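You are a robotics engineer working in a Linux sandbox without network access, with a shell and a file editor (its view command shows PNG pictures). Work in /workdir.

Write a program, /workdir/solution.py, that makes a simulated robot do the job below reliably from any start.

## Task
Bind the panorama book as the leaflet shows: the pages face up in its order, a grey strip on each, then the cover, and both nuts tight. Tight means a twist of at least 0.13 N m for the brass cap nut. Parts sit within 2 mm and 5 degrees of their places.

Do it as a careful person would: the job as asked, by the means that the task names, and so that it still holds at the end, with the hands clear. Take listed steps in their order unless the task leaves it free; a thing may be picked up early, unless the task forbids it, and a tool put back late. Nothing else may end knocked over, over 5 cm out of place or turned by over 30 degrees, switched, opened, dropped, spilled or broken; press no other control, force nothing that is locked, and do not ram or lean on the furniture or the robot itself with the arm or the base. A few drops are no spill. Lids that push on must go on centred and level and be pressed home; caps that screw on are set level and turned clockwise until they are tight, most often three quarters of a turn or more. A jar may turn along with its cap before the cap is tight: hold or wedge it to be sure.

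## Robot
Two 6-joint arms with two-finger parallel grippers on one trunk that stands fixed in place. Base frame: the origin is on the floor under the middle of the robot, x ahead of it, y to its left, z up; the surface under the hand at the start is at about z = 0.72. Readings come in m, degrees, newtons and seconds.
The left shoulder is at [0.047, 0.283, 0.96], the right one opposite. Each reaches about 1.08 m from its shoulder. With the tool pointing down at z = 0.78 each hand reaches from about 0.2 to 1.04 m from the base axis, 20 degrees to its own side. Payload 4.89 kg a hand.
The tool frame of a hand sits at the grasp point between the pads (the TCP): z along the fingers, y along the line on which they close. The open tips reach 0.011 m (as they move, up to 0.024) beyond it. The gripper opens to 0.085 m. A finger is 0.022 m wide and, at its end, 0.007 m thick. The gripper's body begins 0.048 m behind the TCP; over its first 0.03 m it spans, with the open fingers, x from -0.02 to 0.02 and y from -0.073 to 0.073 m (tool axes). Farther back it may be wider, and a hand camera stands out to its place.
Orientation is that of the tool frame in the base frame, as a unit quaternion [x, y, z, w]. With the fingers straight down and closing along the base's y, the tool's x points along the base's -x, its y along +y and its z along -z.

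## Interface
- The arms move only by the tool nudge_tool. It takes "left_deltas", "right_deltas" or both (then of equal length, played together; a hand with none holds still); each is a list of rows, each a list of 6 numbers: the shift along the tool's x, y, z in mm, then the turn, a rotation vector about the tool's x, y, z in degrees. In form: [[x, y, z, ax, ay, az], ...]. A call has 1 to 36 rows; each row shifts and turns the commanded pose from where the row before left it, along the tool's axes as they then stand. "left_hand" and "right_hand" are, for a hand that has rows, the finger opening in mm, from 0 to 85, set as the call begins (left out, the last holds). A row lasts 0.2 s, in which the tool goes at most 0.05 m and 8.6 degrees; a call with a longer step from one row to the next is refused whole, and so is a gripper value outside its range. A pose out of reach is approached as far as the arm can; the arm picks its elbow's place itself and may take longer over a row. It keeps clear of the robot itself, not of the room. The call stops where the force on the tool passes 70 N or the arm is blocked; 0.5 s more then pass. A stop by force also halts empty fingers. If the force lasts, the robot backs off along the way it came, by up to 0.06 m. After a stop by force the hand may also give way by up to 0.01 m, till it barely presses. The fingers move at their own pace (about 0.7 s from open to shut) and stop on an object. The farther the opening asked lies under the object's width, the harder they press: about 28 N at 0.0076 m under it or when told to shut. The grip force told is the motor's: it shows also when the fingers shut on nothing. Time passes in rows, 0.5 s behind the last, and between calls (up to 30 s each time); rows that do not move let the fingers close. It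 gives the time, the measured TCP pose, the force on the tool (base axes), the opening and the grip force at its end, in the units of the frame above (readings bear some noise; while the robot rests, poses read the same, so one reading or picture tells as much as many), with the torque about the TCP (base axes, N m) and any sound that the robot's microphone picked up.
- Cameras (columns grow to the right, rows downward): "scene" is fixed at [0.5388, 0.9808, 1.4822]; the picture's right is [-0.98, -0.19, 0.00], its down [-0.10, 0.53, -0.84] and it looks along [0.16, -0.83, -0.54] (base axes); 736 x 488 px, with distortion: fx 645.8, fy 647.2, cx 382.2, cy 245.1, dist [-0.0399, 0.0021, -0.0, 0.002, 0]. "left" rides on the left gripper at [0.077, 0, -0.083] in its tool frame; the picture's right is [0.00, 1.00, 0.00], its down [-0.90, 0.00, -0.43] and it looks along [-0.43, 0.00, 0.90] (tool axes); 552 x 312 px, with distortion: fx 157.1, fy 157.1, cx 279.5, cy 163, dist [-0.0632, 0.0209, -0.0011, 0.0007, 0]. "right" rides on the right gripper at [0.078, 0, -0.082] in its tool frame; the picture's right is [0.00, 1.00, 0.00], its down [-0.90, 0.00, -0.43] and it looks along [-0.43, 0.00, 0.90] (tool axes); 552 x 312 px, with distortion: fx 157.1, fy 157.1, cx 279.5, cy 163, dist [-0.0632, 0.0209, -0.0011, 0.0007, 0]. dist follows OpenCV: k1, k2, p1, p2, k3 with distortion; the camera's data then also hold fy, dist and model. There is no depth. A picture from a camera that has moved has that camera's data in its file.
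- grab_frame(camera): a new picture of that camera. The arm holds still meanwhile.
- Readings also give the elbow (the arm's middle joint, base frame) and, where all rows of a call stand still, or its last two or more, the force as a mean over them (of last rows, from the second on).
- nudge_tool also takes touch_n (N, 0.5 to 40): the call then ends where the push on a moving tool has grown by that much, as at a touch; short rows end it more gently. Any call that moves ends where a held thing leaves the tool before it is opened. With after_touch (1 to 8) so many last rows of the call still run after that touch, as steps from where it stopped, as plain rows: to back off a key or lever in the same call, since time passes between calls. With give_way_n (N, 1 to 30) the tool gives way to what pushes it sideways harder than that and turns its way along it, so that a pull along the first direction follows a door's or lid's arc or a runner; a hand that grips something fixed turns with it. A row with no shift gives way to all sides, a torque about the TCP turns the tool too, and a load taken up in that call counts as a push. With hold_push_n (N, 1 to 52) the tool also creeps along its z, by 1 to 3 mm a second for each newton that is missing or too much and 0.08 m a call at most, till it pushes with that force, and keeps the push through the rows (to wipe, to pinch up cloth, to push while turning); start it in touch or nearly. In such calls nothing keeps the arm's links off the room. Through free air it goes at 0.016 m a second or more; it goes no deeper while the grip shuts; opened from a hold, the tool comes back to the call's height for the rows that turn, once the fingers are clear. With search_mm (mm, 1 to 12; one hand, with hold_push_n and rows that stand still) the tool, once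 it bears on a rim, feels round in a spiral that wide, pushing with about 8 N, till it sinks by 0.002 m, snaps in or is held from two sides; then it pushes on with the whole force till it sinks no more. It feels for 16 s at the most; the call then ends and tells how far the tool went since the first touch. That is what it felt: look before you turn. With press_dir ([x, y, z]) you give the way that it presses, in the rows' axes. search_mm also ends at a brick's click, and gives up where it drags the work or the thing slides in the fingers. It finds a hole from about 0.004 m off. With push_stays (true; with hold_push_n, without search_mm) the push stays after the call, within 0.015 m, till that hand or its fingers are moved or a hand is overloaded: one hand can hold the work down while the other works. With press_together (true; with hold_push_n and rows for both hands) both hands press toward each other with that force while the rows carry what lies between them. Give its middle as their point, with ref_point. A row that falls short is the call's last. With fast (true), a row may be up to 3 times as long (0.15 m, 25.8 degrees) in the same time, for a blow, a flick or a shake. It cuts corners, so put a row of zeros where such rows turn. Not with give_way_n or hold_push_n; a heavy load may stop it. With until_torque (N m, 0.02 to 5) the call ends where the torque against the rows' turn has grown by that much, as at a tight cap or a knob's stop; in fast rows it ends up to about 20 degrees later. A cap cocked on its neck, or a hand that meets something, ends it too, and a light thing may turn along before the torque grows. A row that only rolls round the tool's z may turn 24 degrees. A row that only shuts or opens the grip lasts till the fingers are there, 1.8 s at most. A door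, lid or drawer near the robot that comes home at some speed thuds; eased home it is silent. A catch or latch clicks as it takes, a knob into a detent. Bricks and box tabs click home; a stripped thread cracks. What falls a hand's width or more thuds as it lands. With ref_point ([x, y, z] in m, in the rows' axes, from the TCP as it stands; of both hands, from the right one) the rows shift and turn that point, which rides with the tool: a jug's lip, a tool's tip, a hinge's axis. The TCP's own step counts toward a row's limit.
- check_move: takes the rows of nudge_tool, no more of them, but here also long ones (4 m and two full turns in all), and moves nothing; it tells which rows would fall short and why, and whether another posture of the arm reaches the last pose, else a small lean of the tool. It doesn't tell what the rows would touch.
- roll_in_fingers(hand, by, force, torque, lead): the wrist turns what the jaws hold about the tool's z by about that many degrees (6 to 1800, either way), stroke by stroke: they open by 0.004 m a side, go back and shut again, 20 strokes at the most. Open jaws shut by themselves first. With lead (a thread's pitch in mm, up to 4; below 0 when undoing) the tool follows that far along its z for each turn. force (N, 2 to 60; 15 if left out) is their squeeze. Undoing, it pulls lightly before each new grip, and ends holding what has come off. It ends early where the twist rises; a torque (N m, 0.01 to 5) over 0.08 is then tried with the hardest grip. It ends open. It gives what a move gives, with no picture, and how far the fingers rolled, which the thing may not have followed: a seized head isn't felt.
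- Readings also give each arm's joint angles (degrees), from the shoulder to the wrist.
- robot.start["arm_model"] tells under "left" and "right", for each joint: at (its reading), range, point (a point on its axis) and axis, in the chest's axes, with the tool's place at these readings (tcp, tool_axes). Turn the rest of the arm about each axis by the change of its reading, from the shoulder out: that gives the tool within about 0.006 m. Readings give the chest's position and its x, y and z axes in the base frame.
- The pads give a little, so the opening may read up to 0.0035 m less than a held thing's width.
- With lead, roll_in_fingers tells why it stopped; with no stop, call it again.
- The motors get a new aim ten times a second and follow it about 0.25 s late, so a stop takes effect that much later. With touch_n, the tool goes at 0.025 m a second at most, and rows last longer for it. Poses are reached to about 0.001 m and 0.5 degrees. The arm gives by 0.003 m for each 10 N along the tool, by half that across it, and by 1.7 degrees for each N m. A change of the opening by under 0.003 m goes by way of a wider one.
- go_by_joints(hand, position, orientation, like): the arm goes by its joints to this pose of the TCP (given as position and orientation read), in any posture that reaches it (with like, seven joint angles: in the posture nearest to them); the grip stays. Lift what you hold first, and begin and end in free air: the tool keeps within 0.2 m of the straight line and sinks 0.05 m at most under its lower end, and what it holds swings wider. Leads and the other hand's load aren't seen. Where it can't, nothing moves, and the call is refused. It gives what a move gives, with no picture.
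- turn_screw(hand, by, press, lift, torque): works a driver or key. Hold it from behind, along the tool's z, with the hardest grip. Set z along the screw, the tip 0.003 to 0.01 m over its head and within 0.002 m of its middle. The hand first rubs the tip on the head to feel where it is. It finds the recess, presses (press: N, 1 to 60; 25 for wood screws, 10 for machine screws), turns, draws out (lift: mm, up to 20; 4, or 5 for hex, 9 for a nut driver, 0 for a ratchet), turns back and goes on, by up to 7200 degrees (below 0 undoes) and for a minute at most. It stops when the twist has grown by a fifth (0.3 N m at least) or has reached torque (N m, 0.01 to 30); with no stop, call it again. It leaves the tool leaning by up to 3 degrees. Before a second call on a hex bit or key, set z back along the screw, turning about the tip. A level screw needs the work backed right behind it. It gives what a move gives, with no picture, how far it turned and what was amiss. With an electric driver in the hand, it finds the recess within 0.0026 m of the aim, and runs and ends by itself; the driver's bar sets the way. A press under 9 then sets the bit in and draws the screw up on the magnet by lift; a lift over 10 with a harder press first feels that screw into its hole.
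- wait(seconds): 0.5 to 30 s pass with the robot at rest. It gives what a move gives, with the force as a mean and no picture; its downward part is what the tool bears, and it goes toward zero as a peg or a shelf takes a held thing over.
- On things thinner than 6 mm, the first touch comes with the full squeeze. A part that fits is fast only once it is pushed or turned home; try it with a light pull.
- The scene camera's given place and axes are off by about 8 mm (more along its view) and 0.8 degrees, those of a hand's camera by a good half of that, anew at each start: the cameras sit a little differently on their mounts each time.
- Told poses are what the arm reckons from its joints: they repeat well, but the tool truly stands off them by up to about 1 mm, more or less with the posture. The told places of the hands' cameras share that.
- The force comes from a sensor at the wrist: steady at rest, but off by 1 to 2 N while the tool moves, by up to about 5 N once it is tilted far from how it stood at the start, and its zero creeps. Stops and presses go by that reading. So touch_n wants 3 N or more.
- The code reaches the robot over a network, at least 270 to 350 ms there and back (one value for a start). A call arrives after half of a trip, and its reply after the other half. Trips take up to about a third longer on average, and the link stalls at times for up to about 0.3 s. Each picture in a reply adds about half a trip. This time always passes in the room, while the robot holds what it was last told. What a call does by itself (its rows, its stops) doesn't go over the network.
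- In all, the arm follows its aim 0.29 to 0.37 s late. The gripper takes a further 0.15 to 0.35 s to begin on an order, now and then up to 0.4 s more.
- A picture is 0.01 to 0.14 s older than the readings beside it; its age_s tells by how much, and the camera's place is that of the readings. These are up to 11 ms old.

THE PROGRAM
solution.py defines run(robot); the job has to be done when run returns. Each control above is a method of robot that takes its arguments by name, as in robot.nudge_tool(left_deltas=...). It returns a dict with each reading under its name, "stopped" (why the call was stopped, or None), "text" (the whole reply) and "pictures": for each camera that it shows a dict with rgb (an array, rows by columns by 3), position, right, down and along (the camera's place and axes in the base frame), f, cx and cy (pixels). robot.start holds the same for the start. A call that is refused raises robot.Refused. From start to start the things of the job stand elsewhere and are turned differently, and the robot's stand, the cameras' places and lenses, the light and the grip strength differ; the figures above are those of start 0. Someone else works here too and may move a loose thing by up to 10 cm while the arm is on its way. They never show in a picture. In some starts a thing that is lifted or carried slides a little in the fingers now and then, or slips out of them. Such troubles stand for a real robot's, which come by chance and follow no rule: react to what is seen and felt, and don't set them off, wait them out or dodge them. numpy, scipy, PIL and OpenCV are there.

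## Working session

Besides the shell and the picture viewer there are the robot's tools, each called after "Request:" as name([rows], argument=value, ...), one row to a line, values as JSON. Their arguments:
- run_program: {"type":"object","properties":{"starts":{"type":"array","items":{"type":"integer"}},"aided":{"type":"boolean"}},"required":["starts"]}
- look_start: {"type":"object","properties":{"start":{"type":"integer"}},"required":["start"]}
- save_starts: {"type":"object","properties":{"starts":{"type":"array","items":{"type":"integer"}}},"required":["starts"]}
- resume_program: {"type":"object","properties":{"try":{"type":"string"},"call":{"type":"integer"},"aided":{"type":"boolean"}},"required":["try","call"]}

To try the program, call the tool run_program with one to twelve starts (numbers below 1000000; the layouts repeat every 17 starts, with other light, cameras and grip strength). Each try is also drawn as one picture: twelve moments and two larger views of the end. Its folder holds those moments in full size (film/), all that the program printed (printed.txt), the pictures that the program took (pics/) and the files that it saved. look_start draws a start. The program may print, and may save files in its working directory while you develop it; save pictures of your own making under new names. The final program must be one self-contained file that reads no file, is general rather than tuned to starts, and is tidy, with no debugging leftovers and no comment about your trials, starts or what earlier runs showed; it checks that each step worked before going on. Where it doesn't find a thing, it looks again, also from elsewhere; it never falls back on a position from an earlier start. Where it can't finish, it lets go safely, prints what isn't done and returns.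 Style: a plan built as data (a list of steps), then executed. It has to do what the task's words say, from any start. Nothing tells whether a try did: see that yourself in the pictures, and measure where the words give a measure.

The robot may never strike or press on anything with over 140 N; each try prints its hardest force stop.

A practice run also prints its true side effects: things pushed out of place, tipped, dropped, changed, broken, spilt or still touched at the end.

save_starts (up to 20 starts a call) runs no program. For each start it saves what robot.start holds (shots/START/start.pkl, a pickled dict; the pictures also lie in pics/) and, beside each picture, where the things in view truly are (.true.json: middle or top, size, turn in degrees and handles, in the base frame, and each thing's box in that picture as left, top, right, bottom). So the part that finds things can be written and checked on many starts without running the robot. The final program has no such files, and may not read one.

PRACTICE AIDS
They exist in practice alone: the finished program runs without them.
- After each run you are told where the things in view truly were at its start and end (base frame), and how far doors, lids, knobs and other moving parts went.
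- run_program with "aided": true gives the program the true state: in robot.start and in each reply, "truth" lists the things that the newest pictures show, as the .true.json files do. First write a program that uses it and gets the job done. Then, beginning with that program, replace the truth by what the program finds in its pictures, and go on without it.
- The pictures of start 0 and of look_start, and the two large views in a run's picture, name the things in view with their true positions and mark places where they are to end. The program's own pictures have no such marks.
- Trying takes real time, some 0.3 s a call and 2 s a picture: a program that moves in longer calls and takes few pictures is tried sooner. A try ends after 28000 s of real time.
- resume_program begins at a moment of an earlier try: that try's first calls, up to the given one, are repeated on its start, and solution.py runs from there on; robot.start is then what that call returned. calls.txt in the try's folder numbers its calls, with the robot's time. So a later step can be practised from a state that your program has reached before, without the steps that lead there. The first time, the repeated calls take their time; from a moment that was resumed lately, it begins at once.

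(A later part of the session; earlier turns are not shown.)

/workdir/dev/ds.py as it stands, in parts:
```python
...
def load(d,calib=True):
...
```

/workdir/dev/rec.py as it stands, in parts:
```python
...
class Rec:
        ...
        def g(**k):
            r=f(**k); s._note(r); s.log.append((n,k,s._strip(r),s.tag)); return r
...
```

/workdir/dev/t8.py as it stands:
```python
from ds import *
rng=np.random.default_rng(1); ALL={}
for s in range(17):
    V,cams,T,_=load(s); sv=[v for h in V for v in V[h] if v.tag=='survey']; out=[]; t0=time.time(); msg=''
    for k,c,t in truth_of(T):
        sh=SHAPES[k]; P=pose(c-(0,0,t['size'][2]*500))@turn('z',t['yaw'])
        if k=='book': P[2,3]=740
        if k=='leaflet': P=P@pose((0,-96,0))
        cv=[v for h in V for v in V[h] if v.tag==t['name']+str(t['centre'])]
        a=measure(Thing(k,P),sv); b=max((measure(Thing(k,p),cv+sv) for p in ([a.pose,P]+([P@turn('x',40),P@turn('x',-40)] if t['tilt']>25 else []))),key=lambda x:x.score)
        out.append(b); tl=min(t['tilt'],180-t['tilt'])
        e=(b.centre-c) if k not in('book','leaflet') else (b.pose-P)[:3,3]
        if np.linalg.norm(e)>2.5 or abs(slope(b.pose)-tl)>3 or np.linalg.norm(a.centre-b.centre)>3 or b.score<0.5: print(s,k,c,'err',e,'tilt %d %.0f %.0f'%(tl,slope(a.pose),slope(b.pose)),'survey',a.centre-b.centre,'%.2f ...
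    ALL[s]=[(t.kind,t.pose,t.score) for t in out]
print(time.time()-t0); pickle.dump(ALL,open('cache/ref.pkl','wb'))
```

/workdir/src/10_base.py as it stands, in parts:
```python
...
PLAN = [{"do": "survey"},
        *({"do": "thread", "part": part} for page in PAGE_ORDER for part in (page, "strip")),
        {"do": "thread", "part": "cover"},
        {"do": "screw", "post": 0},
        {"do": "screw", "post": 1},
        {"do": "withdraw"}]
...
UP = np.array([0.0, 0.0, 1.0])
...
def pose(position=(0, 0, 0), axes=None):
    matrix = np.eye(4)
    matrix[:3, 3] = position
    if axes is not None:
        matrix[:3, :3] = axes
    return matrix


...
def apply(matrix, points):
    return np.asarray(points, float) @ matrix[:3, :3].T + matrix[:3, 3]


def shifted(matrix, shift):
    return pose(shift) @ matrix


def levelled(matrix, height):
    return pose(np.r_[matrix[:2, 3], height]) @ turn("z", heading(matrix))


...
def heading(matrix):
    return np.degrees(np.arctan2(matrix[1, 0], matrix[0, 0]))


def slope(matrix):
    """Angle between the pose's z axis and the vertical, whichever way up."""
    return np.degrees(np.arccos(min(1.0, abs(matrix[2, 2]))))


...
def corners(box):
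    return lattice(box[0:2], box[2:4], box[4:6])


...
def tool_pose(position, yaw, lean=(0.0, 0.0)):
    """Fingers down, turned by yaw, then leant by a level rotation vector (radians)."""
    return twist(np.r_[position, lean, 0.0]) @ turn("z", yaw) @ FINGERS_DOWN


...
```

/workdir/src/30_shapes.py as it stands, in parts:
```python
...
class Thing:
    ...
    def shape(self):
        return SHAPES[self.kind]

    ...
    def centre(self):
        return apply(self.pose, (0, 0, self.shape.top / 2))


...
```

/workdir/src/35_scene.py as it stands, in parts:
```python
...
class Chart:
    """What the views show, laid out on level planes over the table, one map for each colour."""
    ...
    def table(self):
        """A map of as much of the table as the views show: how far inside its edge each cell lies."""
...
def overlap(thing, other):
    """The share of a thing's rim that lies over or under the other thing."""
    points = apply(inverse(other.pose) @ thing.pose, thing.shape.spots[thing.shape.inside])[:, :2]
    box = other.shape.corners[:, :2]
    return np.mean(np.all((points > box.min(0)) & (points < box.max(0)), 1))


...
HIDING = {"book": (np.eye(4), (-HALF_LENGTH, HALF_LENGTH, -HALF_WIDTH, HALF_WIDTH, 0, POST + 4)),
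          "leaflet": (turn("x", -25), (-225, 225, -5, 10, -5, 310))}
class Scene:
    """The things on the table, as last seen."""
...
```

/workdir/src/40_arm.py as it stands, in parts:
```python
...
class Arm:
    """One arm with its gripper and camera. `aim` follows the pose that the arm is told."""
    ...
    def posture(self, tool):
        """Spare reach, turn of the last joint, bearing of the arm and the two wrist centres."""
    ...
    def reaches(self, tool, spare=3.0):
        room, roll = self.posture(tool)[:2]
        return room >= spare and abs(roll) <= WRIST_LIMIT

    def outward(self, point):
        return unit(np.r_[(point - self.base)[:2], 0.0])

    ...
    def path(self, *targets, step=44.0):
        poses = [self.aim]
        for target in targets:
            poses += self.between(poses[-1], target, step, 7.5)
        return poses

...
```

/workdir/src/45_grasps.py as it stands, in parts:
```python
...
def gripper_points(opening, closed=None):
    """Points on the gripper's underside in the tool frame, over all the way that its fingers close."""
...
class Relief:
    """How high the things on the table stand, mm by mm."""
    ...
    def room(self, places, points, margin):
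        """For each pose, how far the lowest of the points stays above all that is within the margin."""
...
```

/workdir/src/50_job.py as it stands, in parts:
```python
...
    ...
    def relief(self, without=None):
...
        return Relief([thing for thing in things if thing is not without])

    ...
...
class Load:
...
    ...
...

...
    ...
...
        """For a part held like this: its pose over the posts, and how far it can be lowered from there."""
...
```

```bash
    return "(%.1f %.1f %.1f | %.1f %.1f %.1f)" % (*matrix[:3, 3], *np.degrees(untwist(matrix)[3:]))  # DEV


class Lookout:
    """Moves the two hands over the table and keeps the scene up to date."""

    def __init__(self, robot):
        self.robot = robot
        self.arms = [Arm(robot, side) for side in ("right", "left")]
        self.scene, self.books, self.surveys = None, {}, 0

    def relief(self, without=None):
        things = self.scene.things + self.scene.stack + list(self.scene.fixed.values()) if self.scene else []
        return Relief([thing for thing in things if thing is not without])

    def travel(self, arm, target, opening=None):
        """Takes the hand to the target, no higher over the things than it has to go."""
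        for other in self.arms:
            if other is not arm:
                self.park(other)
        points = np.vstack([gripper_points(width) for width in (arm.opening, opening or arm.opening)]
                           + ([apply(arm.load.hold, arm.load.shape.sole)] if arm.load else []))
        relief = self.relief()
        for back, rise in itertools.product((0, 40, 120), range(0, 160, 10)):
            height = min(arm.aim[2, 3], target[2, 3]) + rise
            first, second = (arm.drawn_in(shifted(end, (-back, 0, max(height - end[2, 3], 0)))) for end in (arm.aim, target))
            room = relief.room([first] + arm.between(first, second, 6.0, 3.0), points, 4)
            if room.min() > 12 or (len(room) < 6 and room.min() > max(2, min(room[0], room[-1]) - 1)):
                break
        arm.move(first, second, target, opening=opening, step=30.0 if arm.load else 44.0)

    def park(self, arm):
        if distance(arm.aim, PARK[arm.side]) > 20:
            arm.move(arm.drawn_in(shifted(arm.aim, (-20, 0, max(0, 900 - arm.aim[2, 3]))), 10), PARK[arm.side])

    def viewpoints(self, arm, centre, yaw):
        """Two poses from which the hand's camera sees a place well."""
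        relief = self.relief()
        for back, lean, turned in itertools.product((0, 50, 120, 250), np.radians(range(0, 46, 5)), (0, 180)):
            outward = arm.outward(centre)
            frame = twist(np.r_[centre - back * outward, lean * np.cross(outward, UP)]) @ turn("z", yaw + turned)
            tools = [frame @ pose((52, y, 78)) @ FINGERS_DOWN for y in (-55, 55)]
            rooms = relief.room(tools, gripper_points(WIDE), 4)
            tools = [shifted(tool, UP * max(0, 14 - room)) for tool, room in zip(tools, rooms)]
            if rooms.min() > -60 and all(arm.reaches(tool, 6) for tool in tools):
                return sorted(tools, key=lambda tool: distance(tool, arm.aim))
        raise Trouble("there is no place to look from")

    def look_from(self, arm, tools):
        views = []
        for tool in tools:
            self.travel(arm, tool, WIDE)
            views.append(arm.look())
        return views

    def inspect(self, arm, thing, yaw=None):
        yaw = yaw_and_lean(arm.aim)[0] if yaw is None else yaw
        views = self.look_from(arm, self.viewpoints(arm, thing.centre, yaw))
        self.scene.review(thing, views)
        print("inspect", arm.side[0], thing.kind, thing.centre.round(), "->", [(t.centre.round(1).tolist(), round(slope(t.pose)), round(t.score, 2)) for t in self.scene.things if t.closeups is views])  # DEV
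        return views

    def sweep(self, arm):
        tools = []
        for x, y, yaw, lean in SURVEY[arm.side]:
            place = np.array([x, y, 0.0]) + SURVEY_SHIFTS[self.surveys % len(SURVEY_SHIFTS)]
            tool = tool_pose((0, 0, 0), yaw, np.radians(lean) * np.cross(arm.outward(place), UP)[:2])
            tools.append(arm.drawn_in(shifted(tool, place - (tool @ arm.camera.told)[:3, 3]), 8))
        return self.look_from(arm, tools)

    def survey(self):
        """Looks over the whole table; the first time, it also calibrates the cameras and finds the book."""
        sweeps = [self.sweep(arm) for arm in self.arms]
        views = sum(sweeps, [])
        self.surveys += 1
        if not self.scene:
            for arm, own in zip(self.arms, sweeps):
                arm.camera.calibrate(own)
            scene = Scene(views)
            if "book" not in scene.fixed:
                raise Trouble("the book is not to be seen")
            self.scene = scene
        self.scene.update(views)
        print("survey", [(t.kind[:3], *t.centre[:2].round().astype(int).tolist(), round(t.score, 1)) for t in self.scene.things])  # DEV
        if not self.books:
            self.measure_book()

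    def measure_book(self):
        """Measures the book with each arm that can work on it, from where it will do that."""
        for arm in self.arms[::-1]:
            book = self.scene.fixed["book"]
            tools = [book.pose @ turn("z", flip) @ pose((0, y, POST + 26)) @ FINGERS_DOWN for flip in (0, 180) for y in (-35, 35)]
            tools = [arm.drawn_in(tool, 6) for tool in tools]
            if max(np.linalg.norm((tool - book.pose)[:2, 3]) for tool in tools) < 80:
                views = self.look_from(arm, tools)
                if self.scene.stack:
                    book = Thing("book", self.posts_in(views, book.pose), book.score)
                else:
                    book = measure(book, views, 0.5)
                self.scene.fixed["book"], self.books[arm.side] = book, book.pose
                print("book", arm.side, fmt(book.pose), "%.2f" % book.score, fmt(inverse(book.pose) @ self.posts_in(views, book.pose)))  # DEV
        if not self.books:
            raise Trouble("the book is out of reach")

    def posts_in(self, views, book):
        """The book's pose, going by what is left to be seen of its posts."""
        shape = copy.copy(SHAPES["book"])
        shape.set_edges(posts(self.scene.level))
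        return fit_edges(shape, book, views, shape.play * SLIDING)


# ---------------------------------------------------------------------------- handling the parts

SQUEEZE = 5.5
# How far a held part may lie from where it is thought to be: if all went well, and if it slid.
HELD_PLAY = np.r_[2.0, 0.3, 0.7, np.radians((1.0, 0.5, 0.3))]
SLID_PLAY = np.r_[5.0, 0.4, 3.0, np.radians((3.0, 6.0, 0.4))]
# What detours cost, on the scale of the grasps.
RELAY, DRAG, ASIDE, RETRY = 6.0, 11.0, 14.0, 4.0


@dataclass
class Load:
    """A held part: its pose in the tool frame as last seen, and as it was when it last moved there."""
    kind: str
    width: float
    hold: np.ndarray
    anchor: np.ndarray

    @property
    def shape(self):
        return SHAPES[self.kind]


@dataclass
class Move:
    """The next thing to do to a loose part: to take it by a grasp, or to drag it by a shift."""
    cost: float
    arm: Arm
    thing: Thing
    tool: np.ndarray
    grasp: Grasp = None
    shift: np.ndarray = None


class Handler(Lookout):
    """Gets parts into a hand, by way of moving them or others first if it has to."""

    def __init__(self, robot):
        super().__init__(robot)
        self.failures = []

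    def fetch(self, kind, takers, usable):
        """Ends with a part of this kind in one of the takers' hands, held in a usable way."""
        surveyed = False
        for _ in range(14):
            move = self.next_move(kind, usable)
            if not surveyed and (not move or (move.cost > DRAG and len(self.scene.of_kind(kind)) < self.missing(kind))):
                self.survey()
                surveyed = True
            elif not move:
                break
            elif not any(view.camera is move.arm.camera for view in move.thing.closeups):
                self.inspect(move.arm, move.thing, yaw_and_lean(move.tool)[0])
            elif not move.grasp:
                self.drag(move)
            else:
                self.pick(move.arm, move.grasp)
                if move.thing.kind == kind and usable(move.arm, move.arm.load, self.relief()):
                    return move.arm
                self.put_down(move.arm, takers if move.thing.kind == kind else self.arms)
        raise Trouble(f"found no {kind} part that can be taken")

    def missing(self, kind):
        return {"strip": len(PAGE_ORDER), "nut": 2}.get(kind, 1) - sum(thing.kind == kind for thing in self.scene.stack)

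    def next_move(self, kind, usable):
        """The cheapest move toward taking such a part; what lies on the book goes first."""
        top = Thing("cover", shifted(self.scene.fixed["book"].pose, UP * (self.scene.level - COVER)))
        things = self.scene.lying_on(top) or self.scene.of_kind(kind)
        moves = [move for thing in things for move in self.moves(thing, usable if thing.kind == kind else None)]
        print("  moves", [(m.thing.kind[:3], int(m.thing.centre[1]), m.arm.side[0], "g" if m.grasp else "d", round(m.cost, 1)) for m in sorted(moves, key=lambda m: m.cost)[:4]])  # DEV
        return min(moves, key=lambda move: move.cost, default=None)

    def moves(self, thing, usable, depth=0):
        """What can be done to take a thing, or to clear the way to it."""
        others = self.scene.lying_on(thing) if depth < 2 else []
        moves = [] if others else self.own_moves(thing, usable)
        if not others and not depth and all(move.cost > ASIDE for move in moves):
            zone = thing.shape.sole * (1, 1, 0)
            others = [other for other in self.scene.of_kind(*RISE)
                      if other is not thing and Relief([other]).room(thing.pose, zone, 12) < -1]
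        return moves + [replace(move, cost=move.cost + ASIDE) for other in others for move in self.moves(other, None, depth + 1)]

    def own_moves(self, thing, usable):
        def retries(tool):
            return RETRY * sum(distance(tool, failed) < 12 for failed in self.failures)

        relief, whole = self.relief(thing), self.relief()
        options = grasps(thing, relief) + pinches(thing, relief)
        options = sorted(((grasp.cost + retries(grasp.tool), grasp) for grasp in options), key=lambda pair: pair[0])
        moves = []
        for arm in self.arms:
            bias = (8 * max(0.0, 0.65 - thing.score) - 0.002 * arm.posture(tool_pose(thing.centre, 0))[0]
                    - 1.0 * any(view.camera is arm.camera for view in thing.closeups)
                    - 1.0 * any(lies_on(thing, other) for other in self.scene.of_kind(*RISE) if other is not thing))
            best = None
            for cost, grasp in options:
                if best and cost + bias >= best.cost:
                    break
                if arm.reaches(grasp.tool, 6):
                    direct = not usable or usable(arm, Load(thing.kind, grasp.width, grasp.hold, grasp.hold), whole)
                    if direct or not best:
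                        best = Move(cost + bias + RELAY * (not direct), arm, thing, grasp.tool, grasp)
            if not best or best.cost > DRAG:
                moves += [replace(move, cost=move.cost + bias + retries(move.tool)) for move in self.drags(arm, thing, relief)]
            moves += [best] if best else []
        return moves

    def drags(self, arm, thing, relief):
        """The shortest way, if there is one, to slide a part to where the fingers get round it."""
        shape = thing.shape
        flat = levelled(thing.pose, apply(thing.pose, shape.corners)[:, 2].min())
        if thing.kind == "nut" or abs(thing.pose[2, 0]) > 0.25:
            return []
        for length, angle in itertools.product((20, 35, 50, 70, 95), (90, -90, 60, -60, 120, -120, 30, -30, 150, -150, 0, 180)):
            shift = length * (flat @ turn("z", angle))[:3, 0]
            end = shifted(flat, shift)
            way = [shifted(flat, shift * share) for share in np.linspace(5 / length, 1, length // 5)]
            if (relief.room(way, shape.sole, 0).min() > -2.5 and relief.room(end, finger_zone(thing.kind), 2) > -2.5
                    and self.scene.inside_table(apply(end, shape.sole)[None]).mean() > 15
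                    and any(other.posture(tool_pose(end[:3, 3] + UP * 25, 0))[0] > 10 for other in self.arms)):
                for lean, x, y, flip in itertools.product(np.radians(range(0, 41, 8)), (0, -15, 15, -30, 30), (0, -3, 3, -5, 5), (0, 180)):
                    point = apply(thing.pose, (x, y, shape.top))
                    tool = (tool_pose(point + UP * 11 * np.sin(lean), heading(flat) + flip, lean * np.cross(arm.outward(point), UP)[:2])
                            @ pose((0, 0, -tip_reach(0))))
                    tools = [shifted(tool, shift * share) for share in np.linspace(0, 1, 8)]
                    if arm.reaches(tools[0], 6) and arm.reaches(tools[-1], 6) and relief.room(tools, gripper_points(0), 2).min() > 0.5:
                        return [Move(DRAG + length / 50 + lean, arm, thing, tool, shift=shift)]
        return []

    def drag(self, move):
        """Sets the shut fingers on a part and slides it along."""
        arm, thing = move.arm, move.thing
        print("drag", thing.kind, arm.side, fmt(thing.pose), move.shift.round(), fmt(inverse(thing.pose) @ move.tool @ FINGERS_DOWN))  # DEV
        self.failures.append(move.tool)
        self.travel(arm, arm.drawn_in(shifted(move.tool, UP * 25)), 0)
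        self.home_in(arm, shifted(move.tool, UP * 12), 1.0)
        touched = arm.feel(shifted(arm.aim, -UP * 20), slow=14)
        print("  touch", touched, fmt(inverse(move.tool) @ arm.measured()))  # DEV
        if touched:
            down = arm.aim[:3, :3].T @ -UP
            arm.follow(arm.path(arm.aim, arm.aim, shifted(arm.aim, move.shift), step=2.5), hold_push_n=6, press_dir=down.tolist())
            arm.aim = arm.measured()
            print("  dragged", fmt(inverse(move.tool) @ arm.measured()), arm.force.round(1), arm.reading["stopped"])  # DEV
            thing.pose = shifted(thing.pose, move.shift)
        arm.lift(25)
        self.forget_closeups()
        self.inspect(arm, thing)

    def forget_closeups(self):
        for thing in self.scene.things:
            thing.closeups = ()

    def home_in(self, arm, target, tolerance=0.35):
        """Brings the tool, or the holes of the part that it holds, right over their places."""
        for slack in np.linspace(0, 0.3, 8):
            view = arm.look()
            hold, points = np.eye(4), [(0, 0, tip_reach(arm.opening))]
            if arm.load:
                self.see_load(arm, view)
                hold, points = arm.load.hold, hole_places(arm.load.kind)
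            errors = apply(view.tool @ hold, points) - apply(target, points)
            print("    home", errors.round(1).tolist())  # DEV
            if np.linalg.norm(errors[:, :2], axis=1).max() < tolerance + slack and np.abs(errors[:, 2]).max() < 1.2:
                break
            arm.move(target @ inverse(view.tool @ hold) @ arm.aim)

    def pick(self, arm, grasp):
        thing = grasp.thing
        print("pick", thing.kind, arm.side, fmt(thing.pose), "%.2f" % thing.score, "cost %.1f w %.0f/%.0f" % (grasp.cost, grasp.width, grasp.opening), grasp.lands, fmt(inverse(grasp.hold) @ FINGERS_DOWN))  # DEV
        self.forget_closeups()
        self.travel(arm, arm.drawn_in(grasp.tool @ pose((0, 0, -25))), grasp.opening)
        views = self.scene.masked([arm.look()], thing)
        place = fit_edges(thing.shape, thing.pose, views, thing.shape.play * SLIDING)
        shown, score = rate(Thing(thing.kind, place), views)
        print("  last look", fmt(inverse(thing.pose) @ place), "%.2f %.2f" % (shown, score))  # DEV
        if distance(place, thing.pose) > 3 or (shown > 0.4 and score < 0.5 * min(thing.score, 1)):
            raise Trouble(f"the {thing.kind} part has moved")
        tool = place @ inverse(thing.pose) @ grasp.tool
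        self.failures.append(tool)
        if grasp.opening - grasp.width < 5:
            self.home_in(arm, tool @ pose((0, 0, -18)), 0.5)
        else:
            arm.move(tool @ pose((0, 0, -18)))
        growth = tip_reach(grasp.width) - tip_reach(grasp.opening)
        goal = arm.aim @ pose((0, 0, 18))
        touched = arm.feel(goal @ pose((0, 0, growth + 2.5 if grasp.lands else 0)), slow=10)
        print("  feel", touched, fmt(inverse(tool) @ arm.measured()), "growth %.1f" % growth)  # DEV
        if touched:
            goal = arm.measured() @ pose((0, 0, -growth - 0.1))
            arm.move(goal @ pose((0, 0, -2)))
            arm.aim = arm.measured()
            if (inverse(tool) @ goal)[2, 3] < -growth * (not grasp.lands) - 2.5:
                raise Trouble("the fingers came down on something")
        arm.move(goal)
        arm.grip(grasp.width - SQUEEZE)
        hold = shifted(grasp.hold, (inverse(arm.measured()) @ tool)[:3, 3] * (1, 0, 1))
        print("  grip %.1f" % arm.opening, arm.reading[arm.side + "_grip_force"], fmt(inverse(tool) @ arm.measured()), arm.force.round(1))  # DEV
        arm.load = Load(thing.kind, grasp.width, hold, hold)
        if not arm.holds:
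            arm.load = None
            arm.grip(grasp.opening)
            raise Trouble(f"the fingers missed the {thing.kind} part")
        self.scene.things.remove(thing)
        arm.lift(25, step=6.0)
        if grasp.width > STRIP:
            self.see_load(arm, arm.look())
        self.failures.pop()

    def see_load(self, arm, view):
        """Measures how the part lies in the fingers."""
        load = arm.load
        if not arm.holds:
            raise Trouble(f"the {load.kind} part is not in the fingers")
        start = view.tool @ load.anchor
        play = load.shape.play > 0
        place = fit_edges(load.shape, start, [view], HELD_PLAY * play, (2.5, 2))
        slid = settle(Thing(load.kind, start), [view], SLID_PLAY * play).pose
        slid = fit_edges(load.shape, slid, [view], SLID_PLAY * play)
        met = [edges_met(load.shape, p, view) for p in (place, slid)]  # DEV
        print("    held", fmt(inverse(start) @ place), fmt(inverse(start) @ slid), "met %.0f %.0f" % tuple(met), "%.2f" % rate(Thing(load.kind, place), [view])[1])  # DEV
        if edges_met(load.shape, slid, view) > edges_met(load.shape, place, view) + 3:
            place, load.anchor = slid, inverse(view.tool) @ slid
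        load.hold = inverse(view.tool) @ place

    def free_places(self, kind):
        """Level poses in which a part can lie by itself, each with a cost."""
        yaws = range(0, 360, 30)
        places = [(3.0, pose((x, y, TABLE)) @ turn("z", yaw)) for x, y, yaw in lattice(range(620, 921, 15), range(-390, 391, 15), yaws)]
        for rest, flip in itertools.product(self.scene.of_kind(*RESTS), (0, 180)):
            places += [(2.0, rest.pose @ pose((x, y, BOARD)) @ turn("z", flip + 90)) for x, y in lattice(range(-30, 31, 10), range(-40, 41, 20))]
            if kind != "nut":
                places += [(0.0, rest.pose @ pose((0, y, RAIL)) @ turn("z", flip)) for y in range(-75, 76, 10)]
        poses = np.array([place for _, place in places])
        points = np.vstack([SHAPES[kind].sole, finger_zone(kind)])
        free = (self.relief().room(poses, points, 5) > -0.5) & (np.abs(poses[:, 1, 3]) < 400)
        return [places[k] for k in np.flatnonzero(free)
                if self.scene.inside_table(apply(poses[k], SHAPES[kind].corners)[None]).min() > 8]

    def put_down(self, arm, takers):
        """Lays the held part where it is easy to take again for one of these arms."""
        load, relief = arm.load, self.relief()
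        roll = np.degrees(np.arctan2(load.hold[2, 1], -load.hold[2, 2]))
        tilt = turn("x", np.clip(roll, -25, 25) - roll)
        points = np.vstack([apply(load.hold, load.shape.corners), gripper_points(load.width + 10, load.width)])
        for _, place in sorted(self.free_places(load.kind), key=lambda pair: pair[0] + distance(pair[1], arm.aim) / 100):
            tool = shifted(place @ tilt, UP * -apply(tilt, load.shape.corners)[:, 2].min()) @ inverse(load.hold)
            raised = max(0.0, -relief.room(tool, points, 2))
            if (raised < 6 and arm.reaches(shifted(tool, UP * 20), 6) and arm.reaches(tool, 6)
                    and any(taker.posture(tool_pose(place[:3, 3] + UP * 25, 0))[0] > 25 for taker in takers)):
                break
        else:
            raise Trouble(f"there is no room to lay the {load.kind} part down")
        print("put down", load.kind, fmt(place), "roll %.0f raised %.1f" % (roll, raised))  # DEV
        self.travel(arm, shifted(tool, UP * (raised + 15)))
        if load.width > STRIP:
            self.see_load(arm, arm.look())
        if arm.feel(shifted(arm.aim, -UP * 14.5), slow=10):
            arm.lift(1.5)
        self.let_go(arm, place)

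    def let_go(self, arm, place):
        """Opens the fingers and lifts them off a part that is to come to lie in this pose."""
        thing = Thing(arm.load.kind, place, 0.7)
        self.scene.things.append(thing)
        width, arm.load = arm.load.width, None
        arm.grip(width + 9)
        arm.lift(30)
        return thing

    def recover(self):
        """Frees the hands after a mishap, and looks for a part that has fallen."""
        for arm in self.arms:
            if arm.aim[2, 3] < TABLE + 130:
                arm.follow(arm.path(arm.drawn_in(shifted(arm.aim, UP * 30)), step=6.0))
            if arm.holds:
                self.put_down(arm, self.arms)
            elif arm.load:
                thing = Thing(arm.load.kind, levelled(arm.aim @ arm.load.hold, TABLE))
                thing.pose = shifted(thing.pose, -UP * self.relief().room(thing.pose, thing.shape.sole, 0))
                arm.load = None
                self.scene.things.append(thing)
                self.inspect(arm, thing)


# ----------------------------------------------------------------------------------- binding

HOVER = POST + 3


def hole_places(kind):
    if kind == "nut":
        return np.zeros((1, 3))
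    return lattice((-HOLE_X, HOLE_X), [0 if kind == "strip" else HOLE_Y], [0])


def seats(book, kind, height):
    """The poses in which a flat part fits on the posts, with its underside this far over the back cover."""
    if kind == "strip":
        return [book @ pose((0, HOLE_Y, height)) @ turn("z", flip) for flip in (0, 180)]
    return [book @ pose((0, 0, height))]


class Binder(Handler):
    """The steps of the plan."""

    def way_in(self, arm, load, relief):
        """For a part held like this: its pose over the posts, and how far it can be lowered from there."""
        ways = []
        for seat in seats(self.books[arm.side], load.kind, HOVER) if arm.side in self.books else ():
            tool = seat @ inverse(load.hold)
            if tool[2, 2] < -0.6 and abs(tool[2, 1]) < 0.2 and arm.reaches(tool, 6):
                drop = min(relief.room(tool, gripper_points(load.width + 9, load.width), 2), HOVER - self.scene.level) - 0.7
                if drop > max(8, HOVER - self.scene.level - 12) and arm.reaches(shifted(tool, -UP * drop), 6):
                    ways.append((-arm.posture(tool)[0], len(ways), seat, drop))
        return min(ways)[2:] if ways else None

    def thread(self, part):
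        if self.bind_seated(part):
            return
        arm = self.fetch(part, [arm for arm in self.arms if arm.side in self.books], self.way_in)
        hover = self.lower_on_posts(arm)
        views = self.inspect(arm, self.let_go(arm, shifted(hover, UP * (self.scene.level - HOVER))))
        if not self.bind_seated(part):
            raise Trouble(f"the {part} part does not lie flat on the posts")
        print("  posts", fmt(inverse(self.books[arm.side]) @ self.posts_in(views, self.books[arm.side])))  # DEV

    def lower_on_posts(self, arm):
        for _ in range(4):
            way = self.way_in(arm, arm.load, self.relief())
            if not way:
                break
            hover, drop = way
            self.travel(arm, arm.drawn_in(shifted(hover, UP * 6) @ inverse(arm.load.hold)))
            self.home_in(arm, hover)
            touched = arm.feel(shifted(arm.aim, -UP * 8), slow=9)
            view = arm.look()
            self.see_load(arm, view)
            holes = hole_places(arm.load.kind)
            sunk = apply(view.tool @ arm.load.hold, holes) - apply(hover, holes)
            print("  down", touched, sunk.round(1).tolist(), arm.force.round(1))  # DEV
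            if sunk[:, 2].max() < -5.5 and np.abs(sunk[:, :2]).max() < 2.5:
                touched = arm.feel(shifted(arm.aim, -UP * max(1.0, drop + sunk[:, 2].mean())), slow=10)
                print("  seated", touched, "%.1f" % drop, fmt(inverse(hover) @ arm.measured() @ arm.load.hold), arm.force.round(1))  # DEV
                return hover
            arm.lift(6 - sunk[:, 2].min(), step=3.0)
        self.put_down(arm, self.arms)
        self.measure_book()
        raise Trouble("the holes did not take the posts")

    def bind_seated(self, kind):
        """Counts a part as bound if close views show it lying in its place on the posts."""
        for thing in self.scene.of_kind(kind):
            for seat in seats(self.scene.fixed["book"].pose, kind, self.scene.level):
                errors = np.abs(apply(thing.pose, hole_places(kind)) - apply(seat, hole_places(kind))).max(0)
                if errors[0] < 20: print("  seat", errors.round(1), fmt(inverse(seat) @ thing.pose))  # DEV
                if thing.closeups and np.all(errors < (2.5, 2.5, 3.0)):
                    self.scene.things.remove(thing)
                    self.scene.stack.append(Thing(kind, seat, thing.score))
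                    return True
        return False

    def screw(self, post):
        raise SystemExit

    def withdraw(self):
        for arm in self.arms:
            self.park(arm)


ATTEMPTS = 8


def attempt(job, step):
    """Tries a step till it works. Returns the last trouble if it never does."""
    action, last = getattr(job, step["do"]), None
    for _ in range(ATTEMPTS):
        try:
            if last:
                job.recover()
            return action(**{name: value for name, value in step.items() if name != "do"})
        except (Trouble, job.robot.Refused) as trouble:
            print("TROUBLE", trouble)  # DEV
            last = trouble
    return last


def execute(job, steps):
    for index, step in enumerate(steps):
        checkpoint(job, step)  # DEV
        trouble = attempt(job, step)
        if trouble:
            attempt(job, {"do": "recover"})
            attempt(job, {"do": "withdraw"})
            print(f"Stopped: {trouble}. Not done:", "; ".join(" ".join(map(str, left.values())) for left in steps[index:]))
            return
    print("The book is bound.")


def run(robot):
    execute(Binder(robot), PLAN)
E
python3 - <<'E'
f='/workdir/src/30_shapes.py'; s=open(f).read()
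s=s.replace('''        rows = np.array(edges)
        self.points, self.along, self.outward = rows[:, 0:3], rows[:, 3:6], rows[:, 6:9]
        self.drop, self.radius, self.layer, self.rim = rows[:, 9], rows[:, 10], rows[:, 11].astype(int), rows[:, 12] > 0
''','''        self.set_edges(edges)
''').replace('''    @cached_property
    def face(self):''','''    def set_edges(self, edges):
        rows = np.array(edges)
        self.points, self.along, self.outward = rows[:, 0:3], rows[:, 3:6], rows[:, 6:9]
        self.drop, self.radius, self.layer, self.rim = rows[:, 9], rows[:, 10], rows[:, 11].astype(int), rows[:, 12] > 0

    @cached_property
    def face(self):''')
open(f,'w').write(s)
f='/workdir/dev/rec.py'; s=open(f).read()
a=s.index('def checkpoint'); b=s.index('_run=run')
s=s[:a]+'''def checkpoint(job,step):
    sc=job.scene; n=len(job.robot.log)-1; print('== step',*step.values())
    if sc is None: return
    T=lambda L:[(t.kind,t.pose,t.score) for t in L]
    _CK[n]=_pk.dumps(dict(step=step,index=next((i for i,p in enumerate(PLAN) if p is step),None),
        arms={a.side:({k:(vars(v) if k=='load' and v else v) for k,v in vars(a).items() if k not in('robot','camera','reading')},{k:v for k,v in vars(a.camera).items() if k!='rays'}) for a in job.arms},
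        job={k:v for k,v in vars(job).items() if k not in('robot','arms','scene')}, stack=T(sc.stack),
        things=T(sc.things),fixed={k:(t.kind,t.pose,t.score) for k,t in sc.fixed.items()},origin=sc.overview.origin,table=np.minimum(sc.table,255).astype(np.uint8)))
def restore(robot,ck):
    job=Binder.__new__(Binder); job.robot=robot; job.failures=[]; job.surveys=1; vars(job).update({k:v for k,v in ck['job'].items() if k!='level'}); job.arms=[]
    for side,(av,cv) in ck['arms'].items():
        a=Arm.__new__(Arm); a.load=None; vars(a).update(av); a.robot=robot; a.reading=robot.start
        if a.load: a.load=Load(**a.load)
        a.camera=Camera(dict(position=(0,0,0),right=(1,0,0),down=(0,1,0),along=(0,0,1),f=cv['focal'][0],fy=cv['focal'][1],cx=cv['centre'][0],cy=cv['centre'][1],dist=cv['dist'],rgb=np.zeros(cv['shape'])),np.eye(4)); vars(a.camera).update(cv); job.arms.append(a)
    sc=job.scene=Scene.__new__(Scene); sc.stack=[Thing(*t) for t in ck['stack']]; sc.things=[Thing(*t) for t in ck['things']]; sc.fixed={k:Thing(*t) for k,t in ck['fixed'].items()}
    sc.overview=Chart.__new__(Chart); sc.overview.origin=ck['origin']; sc.table=ck['table'].astype(np.float32)
    return job
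'''+s[b:]
s=s.replace("except Exception: f.write(_tb.format_exc())","except SystemExit: pass\n    except Exception: f.write(_tb.format_exc())").replace("np.set_printoptions(precision=2,suppress=True,linewidth=200)","np.set_printoptions(precision=2,suppress=True,linewidth=200,legacy='1.25')")
open(f,'w').write(s)
f='/workdir/dev/mk.py'; s=open(f).read(); s=s.replace("_Job=Job\\n",""); open(f,'w').write(s)
E
ls runs/012_start2/pics | head -5; ls runs/009_start2/pics | head -5; python3 dev/mk.py
```

```text
387_right.json
387_right.png
390_left.json
390_left.png
392_left.json
000_left.json
000_left.png
000_right.json
000_right.png
000_scene.json
```

```bash
cd /workdir/dev; cat > t17.py <<'E'
from ds import *
import builtins
class FakeRobot:
    class Refused(Exception): pass
R=pickle.load(open('cache/ref.pkl','rb'))
def checkpoint(*a): pass
class Dry(Binder):
    def travel(s,arm,target,opening=None):
        if not arm.reaches(target,0): s.notes.append('UNREACH%.0f'%arm.posture(target)[0])
        arm.aim=target
    def inspect(s,arm,thing,yaw=None):
        s.viewpoints(arm,thing.centre,yaw or 0); v=FakeRobot(); v.camera=arm.camera; thing.closeups=[v]; s.n+=1; return [v]
    def see_load(s,*a): pass
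    def survey(s): s.notes.append('SURVEY')
    def posts_in(s,v,b): return b
    def pick(s,arm,g):
        s.forget_closeups(); s.scene.things.remove(g.thing); arm.load=Load(g.thing.kind,g.width,g.hold,g.hold); arm.aim=g.tool
        s.notes.append('%s%s%.0f'%(g.thing.kind[:3],arm.side[0].upper(),g.cost)+('w%.0f'%g.width if g.width not in(16,18,56) else ''))
    def drag(s,m):
        t=m.thing; t.pose=shifted(levelled(t.pose,apply(t.pose,t.shape.corners)[:,2].min()),m.shift); s.notes.append('DRAG%s%s'%(t.centre.round(),m.shift.round())); s.forget_closeups()
    def let_go(s,arm,place):
        t=Thing(arm.load.kind,place,0.7); s.scene.things.append(t); arm.load=None
        if overlap(t,s.scene.fixed['book'])<0.5: s.notes.append('PUT%s'%place[:3,3].round())
        return t
    def lower_on_posts(s,arm): return s.way_in(arm,arm.load,s.relief())[0]
Arm.feel=lambda *a,**k:False; Arm.look=lambda s:None; Arm.move=lambda *a,**k:None
_p=print
for L in map(int,sys.argv[1:]) if sys.argv[1:] else range(17):
    r=FakeRobot(); r.start=pickle.load(open('/workdir/shots/0/start.pkl','rb')); job=Dry(r); job.notes=[]; job.n=0
    c='cache/table%d.pkl'%L
    if not os.path.exists(c):
        V,cams,T,_=load(L); ch=Chart([v for h in V for v in V[h] if v.tag=='survey']); pickle.dump((ch.origin,ch.table()),open(c,'wb'))
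    sc=job.scene=Scene.__new__(Scene); sc.overview=Chart.__new__(Chart); sc.overview.origin,sc.table=pickle.load(open(c,'rb')); sc.stack=[]
    things=[Thing(k,p,0.9) for k,p,_ in R[L]]; sc.fixed={t.kind:t for t in things if t.kind in HIDING}; sc.things=[t for t in things if t.kind not in HIDING]
    job.books={a.side:sc.fixed['book'].pose for a in job.arms if L!=5 or a.side=='right'}
    t0=time.time(); builtins.print=lambda *a,**k:job.notes.append(' '.join(map(str,a))) if a[0].startswith(('TROU','Stop')) else None
    try: execute(job,PLAN[1:])
    except SystemExit: pass
    builtins.print=_p; print(L,'%.0fs'%(time.time()-t0),job.n,' '.join(job.notes),flush=True)
E
(time python3 t8.py) 2>&1 | tail -40 | cut -c1-150; python3 t17.py 0 1 2
```

```text
3 strip [700. 122. 731.] err [ 1.44  1.28 -0.54] tilt 8 8 8 survey [-0.4   0.12 -0.26] 0.44 0.48
3 book [840.   0. 757.] err [-0.   -0.    2.17] tilt 0 0 0 survey [ 1.08  1.24 -3.9 ] 1.88 1.79
4 leaflet [1130.   14.  853.] err [2.46 2.59 0.  ] tilt 0 0 0 survey [0. 0. 0.] 0.90 0.90
5 rest [ 805. -435.  728.] err [0.01 0.51 0.  ] tilt 0 0 0 survey [0.01 0.   0.  ] 0.47 0.47
5 leaflet [1149. -200.  853.] err [ 2.87 32.03  0.  ] tilt 0 0 0 survey [0. 0. 0.] 0.72 0.72
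6 strip [781. -56. 728.] err [ 0.83  0.14 -0.7 ] tilt 59 49 59 survey [ 0.55  0.2  -0.82] 0.04 0.44
6 leaflet [1130.    1.  853.] err [ 5.83 17.21  0.  ] tilt 0 0 0 survey [0. 0. 0.] 0.85 0.85
7 red [925. 170. 723.] err [-0.57 -1.02 -0.25] tilt 0 1 0 survey [-0.71  1.76  5.  ] 0.94 0.91
7 strip [655.  97. 736.] err [-0.69 -0.32  2.55] tilt 6 6 6 survey [ 0.79 -0.88  0.01] 0.69 0.76
7 strip [ 713. -121.  730.] err [ 0.63  0.08 -0.48] tilt 16 17 15 survey [-0.23  0.19 -0.53] 0.36 0.42
7 strip [714.  26. 736.] err [0.73 0.95 2.36] tilt 6 6 8 survey [-0.36 -1.63 -1.73] 0.73 0.76
7 leaflet [1118.  117.  853.] err [7.79 6.33 0.  ] tilt 0 0 0 survey [0.01 0.01 0.  ] 0.78 0.78
8 strip [667. 149. 735.] err [ 0.68  2.77 -8.83] tilt 16 13 11 survey [-0.36 -1.97  5.88] 0.00 0.14
8 strip [711. -96. 739.] err [ 0.13  1.34 -0.48] tilt 0 1 0 survey [-0.19 -0.2   0.37] 0.35 0.40
8 nut [992. -72. 726.] err [-2.75  0.55 -0.25] tilt 0 0 0 survey [-0.8  -1.31  0.  ] 0.89 0.95
8 rest [ 777. -334.  728.] err [-0.11  1.47  0.  ] tilt 0 0 0 survey [-0.01  0.    0.  ] 0.47 0.47
8 leaflet [1133.    9.  853.] err [ 3.07 13.18  0.  ] tilt 0 0 0 survey [0. 0. 0.] 0.85 0.85
9 strip [ 871. -326.  730.] err [ 0.21 -0.29 -0.31] tilt 0 1 4 survey [-0.14  0.25 -0.94] 0.30 0.33
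9 nut [915. -47. 726.] err [-0.04 -1.47 -0.25] tilt 0 0 0 survey [-1.89  2.47  0.  ] 0.92 0.95
9 rest [ 757. -285.  728.] err [ 0.06 -1.31  0.  ] tilt 0 0 0 survey [0. 0. 0.] 0.47 0.47
9 leaflet [1121. -163.  853.] err [3.24 6.14 0.  ] tilt 0 0 0 survey [0. 0. 0.] 0.88 0.88
10 leaflet [1138.  -35.  853.] err [ 2.72 -1.16  0.  ] tilt 0 0 0 survey [0. 0. 0.] 0.87 0.87
11 leaflet [1130.  -35.  853.] err [3.27 0.3  0.  ] tilt 0 0 0 survey [0.01 0.28 0.  ] 0.79 0.79
12 leaflet [1088.  -93.  853.] err [  1.11 -22.43   0.  ] tilt 0 0 0 survey [-0.04 -3.52  0.  ] 0.85 0.86
13 strip [640.  24. 737.] err [-37.3    9.05   4.07] tilt 6 5 5 survey [22.68 -5.44 -3.5 ] 0.43 0.58
13 strip [631. -62. 738.] err [-18.9  -13.29   1.08] tilt 7 4 6 survey [18.03 13.51 -1.13] 0.23 0.24
13 leaflet [1119. -154.  853.] err [  5.04 -11.65   0.  ] tilt 0 0 0 survey [0. 0. 0.] 0.85 0.85
14 leaflet [1079.   53.  853.] err [ 3.47 10.26  0.  ] tilt 0 0 0 survey [0.25 2.59 0.  ] 0.89 0.89
15 strip [924. -32. 723.] err [-0.19  0.62 -1.25] tilt 1 0 0 survey [-0.61 -0.25  0.  ] 0.47 0.46
15 rest [ 741. -294.  728.] err [-0.84  0.05  0.  ] tilt 0 0 0 survey [0. 0. 0.] 0.34 0.34
16 strip [698.   0. 739.] err [ 0.21 -0.59  1.87] tilt 0 1 13 survey [-0.93  0.07  0.78] 0.76 0.63
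16 strip [ 670. -167.  738.] err [ 0.26  1.85 -0.39] tilt 7 7 11 survey [-4.45  2.22  2.14] 0.16 0.20
16 nut [966.  -3. 726.] err [-0.57  0.53 -0.25] tilt 0 0 0 survey [-3.26 -1.31  0.  ] 0.91 0.80
16 leaflet [1118. -108.  853.] err [ 2.17 26.66  0.  ] tilt 0 0 0 survey [0. 0. 0.] 0.73 0.73
16 book [840.   0. 757.] err [-0.59 -1.23 -0.44] tilt 0 0 0 survey [-0.16  0.57  3.27] 1.91 1.93
9.79683780670166

real	2m31.600s
user	2m27.083s
sys	0m0.776s
```

```bash
cd /workdir/dev; sed -i 's/^def checkpoint(\*a): pass/import ds; ds.checkpoint=lambda *a:None/' t17.py; timeout 500 python3 t17.py 0 1 2; echo rc $?
```

```text
0 13s 22 redR1 strR0 yelR0 strR0 greL1w56 strL0 bluR1w56 strR0 purL3w56 strL1w16 covR0
1 10s 23 strR1 PUT[ 825. -263.  736.] redL2w55 strR0 yelR0 strL0 greL0 strL0 bluR4w55 strL0 purL0 strL1 covR0
2 20s 22 redL0 strL0 yelR0 strR0 greL0 strL0 bluR0 strL0 purL0 strR0 covR0
rc 0
```

```bash
cd /workdir/dev; sed -i 's/    except SystemExit: pass/    except SystemExit: pass\n    finally: builtins.print=_p/' t17.py; (timeout 550 python3 t17.py 3 4 5 6 7 8 9 > /tmp/a.txt 2>&1 &  timeout 550 python3 t17.py 10 11 12 13 14 15 16 > /tmp/b.txt 2>&1; wait); cat /tmp/a.txt /tmp/b.txt
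```

```text
3 13s 22 redL0 strL0 yelR0 strR1 greL0 strL0 bluR1w38 strR3w16 purL0 strL5 covR0
4 14s 22 redL1w38 strR0 yelR0w56 strR0 greL0 strR0 bluL0 strR1 purL0 strL1 covR0
Traceback (most recent call last):
  File "/workdir/dev/t17.py", line 37, in <module>
    try: execute(job,PLAN[1:])
         ~~~~~~~^^^^^^^^^^^^^^
  File "/workdir/src/50_job.py", line 518, in execute
    trouble = attempt(job, step)
  File "/workdir/src/50_job.py", line 507, in attempt
    job.recover()
    ~~~~~~~~~~~^^
  File "/workdir/src/50_job.py", line 402, in recover
    arm.follow(arm.path(arm.drawn_in(shifted(arm.aim, UP * 30)), step=6.0))
    ~~~~~~~~~~^^^^^^^^^^^^^^^^^^^^^^^^^^^^^^^^^^^^^^^^^^^^^^^^^^^^^^^^^^^^^
  File "/workdir/src/40_arm.py", line 97, in follow
    self.reading = self.robot.nudge_tool(**options)
                   ^^^^^^^^^^^^^^^^^^^^^
AttributeError: 'FakeRobot' object has no attribute 'nudge_tool'
10 19s 23 DRAG[905.  95. 723.][-34.   7.   0.] redL1w38 strR0 yelR1w38 strL0 greL0 strR1 bluR0 strR0 purL0w56 strR0 covR0
11 26s 24 redL1w56 strL0 yelR0 strR0 greR1w56 strL0 bluR1w38 DRAG[ 677. -193.  722.][ -2. -20.   0.] strR0 purL0 DRAG[900.  77. 722.][-61.  34.   0.] strL0 covR0
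12 16s 23 redL3w38 PUT[836. 165. 736.] redL0 strR0 yelR4w55 strL0 greL0 strR0 bluR0 strR0 purL0 strR2 covR0
13 16s 22 redR0 strR0 yelR1w56 strR0 greL0 strR0 bluR1w38 strR0 purL0 strL1 covR2w56
14 12s 22 redL1w56 strL0 yelR0 strL0 greL0 strR0 bluR0 strL0 purL1w38 strR0 covR0
15 12s 22 redR0 strR0 yelR0 strR0 greL6w38 strL0 bluR1 strL2 purL0 strL4 covR0
16 14s 22 redL0 strL0 yelR0 strR0 greL0 strR0 bluR1w38 strR0 purL0 strR3 covR0
```

```bash
cd /workdir/dev; sed -i 's/^Arm.feel=/Arm.follow=lambda *a,**k:None; Arm.feel=/' t17.py; (timeout 550 python3 t17.py 5 6 > /tmp/a.txt 2>&1 &  timeout 550 python3 t17.py 7 8 9 > /tmp/b.txt 2>&1; wait); cat /tmp/a.txt /tmp/b.txt | cut -c1-900
```

```text
5 39s 21 redL0 PUT[740. 165. 720.] redR1w38 strR0 yelR0 strR0 greR0 strR4w4 PUT[ 748. -154.  736.] strR0 bluR0 DRAG[ 643. -221.  722.][-20.   0.   0.] strR0 purR0 SURVEY TROUBLE found no strip part that can be taken SURVEY TROUBLE found no strip part that can be taken SURVEY TROUBLE found no strip part that can be taken SURVEY TROUBLE found no strip part that can be taken SURVEY TROUBLE found no strip part that can be taken SURVEY TROUBLE found no strip part that can be taken SURVEY TROUBLE found no strip part that can be taken SURVEY TROUBLE found no strip part that can be taken Stopped: found no strip part that can be taken. Not done: thread strip; thread cover; screw 0; screw 1; withdraw
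6 19s 19 redL2w38 strR0 yelR0 strL0 greL1w56 strL0 bluR0w56 DRAG[ 601. -100.  722.][-20.  -0.   0.] strR0 purL0 SURVEY TROUBLE found no strip part that can be taken SURVEY TROUBLE found no strip part that can be taken SURVEY TROUBLE found no strip part that can be taken SURVEY TROUBLE found no strip part that can be taken SURVEY TROUBLE found no strip part that can be taken SURVEY TROUBLE found no strip part that can be taken SURVEY TROUBLE found no strip part that can be taken SURVEY TROUBLE found no strip part that can be taken Stopped: found no strip part that can be taken. Not done: thread strip; thread cover; screw 0; screw 1; withdraw
7 18s 22 redL1w38 strL0 yelR1w56 strL0 greL0 strL0 bluR0 strR0 purL0 strR0 covR6w56
8 18s 22 redL1w56 strR0 yelR0 strL0 greL5 strR0 bluR0 strL4 purR1w56 strR0 covR0
9 33s 22 redL1w38 strR0 yelR0 strR0 greL0 strR0w16 bluR0 strR0 purL0 strL0 covR0
```

```bash
cd /workdir/dev; cat > /tmp/q.py <<'E'
import sys; sys.path.insert(0,'/workdir/dev')
from ds import *
R=pickle.load(open('cache/ref.pkl','rb'))
class F: pass
r=F(); r.start=pickle.load(open('/workdir/shots/0/start.pkl','rb')); arms={s:Arm(r,s) for s in ('left','right')}
for L in (5,6,11):
    things=[Thing(*t) for t in R[L]]
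    print(L,[(t.kind,t.centre.round().tolist(),round(heading(t.pose)),round(slope(t.pose))) for t in things if t.kind in('strip','nut','book','leaflet','short rest')])
things=[Thing(*t) for t in R[6]]; t=[t for t in things if t.kind=='strip' and slope(t.pose)>40][0]; rel=Relief([x for x in things if x is not t])
print(apply(t.pose,corners((0,0,-8,8,0,3.5)))[:4].round(1))
print(rel.maps[0][760-400:812-400,-56+800].round()-720)
things=[Thing(*t) for t in R[5]]; t=[t for t in things if t.kind=='strip' and t.centre[0]>990][0]
for lean in range(0,50,8):
    a=arms['right']; tool=tool_pose(t.centre,90,np.radians(lean)*np.cross(a.outward(t.centre),UP)[:2])@pose((0,0,-24)); print(lean,a.posture(tool)[:2],Relief([x for x in things if x is not t]).room(tool,gripper_points(0),2))
E
python3 /tmp/q.py
```

```text
5 [('strip', [1007.0, -68.0, 722.0], 80, 0), ('strip', [663.0, -221.0, 722.0], 89, 0), ('strip', [645.0, -147.0, 726.0], -123, 16), ('strip', [769.0, -251.0, 736.0], 15, 6), ('strip', [797.0, -159.0, 735.0], 90, 46), ('nut', [865.0, -71.0, 726.0], -148, 0), ('nut', [939.0, -269.0, 726.0], 51, 0), ('short rest', [748.0, -199.0, 728.0], 0, 0), ('book', [890.0, -199.0, 761.0], -90, 0), ('leaflet', [1056.0, -168.0, 856.0], -90, 0)]
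6 [('strip', [659.0, 144.0, 737.0], -140, 10), ('strip', [867.0, 111.0, 726.0], -14, 8), ('strip', [621.0, -100.0, 722.0], 91, 0), ('strip', [782.0, -56.0, 727.0], 90, 59), ('strip', [706.0, -147.0, 738.0], 0, 0), ('nut', [931.0, 52.0, 726.0], -52, 0), ('nut', [902.0, -3.0, 726.0], 28, 0), ('short rest', [705.0, -53.0, 728.0], 1, 0), ('book', [840.0, -50.0, 760.0], -90, 0), ('leaflet', [1041.0, 33.0, 856.0], -99, 0)]
11 [('strip', [624.0, 129.0, 738.0], 71, 0), ('strip', [936.0, 134.0, 722.0], -122, 0), ('strip', [679.0, -173.0, 722.0], -5, 0), ('strip', [961.0, 43.0, 722.0], 91, 0), ('strip', [705.0, -79.0, 738.0], -1, 1), ('nut', [803.0, 62.0, 726.0], 170, 0), ('nut', [805.0, -178.0, 726.0], 121, 0), ('short rest', [692.0, -49.0, 728.0], -5, 0), ('book', [840.0, -50.0, 759.0], -90, 0), ('leaflet', [1037.0, -33.0, 856.0], -91, 0)]
[[784.4 -55.8 719.5]
 [787.4 -55.8 721.3]
 [776.2 -55.9 733.3]
 [779.2 -55.9 735.1]]
[16. 16. 16. 16. 16. 16.  8.  8.  8.  8.  8.  8.  8.  8.  8.  8.  8.  8.  8.  8.  8.  0.  0.  0.  0.  0.  0.  0.  0.  0.  0.  0.  0.  0.  0.  0.  0.  0.  0.  0.  0.  0.  0.  0.  0. 21. 21.
 21. 21. 21. 21. 21.]
0 (np.float64(-85.040401090268), np.float64(77.25931494715942)) -4.75
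8 (np.float64(-48.275340647262965), np.float64(77.47478452972078)) 0.23883057
16 (np.float64(-14.434626135535723), np.float64(77.54497631041903)) -1.2429199
24 (np.float64(15.412239778024627), np.float64(77.45056715387885)) -2.6663818
32 (np.float64(40.183101957469034), np.float64(77.17369657497811)) -4.0039673
40 (np.float64(58.85827677792531), np.float64(76.69999015059427)) -5.229492
48 (np.float64(70.57996994820394), np.float64(76.02112169200475)) -8.111633
```

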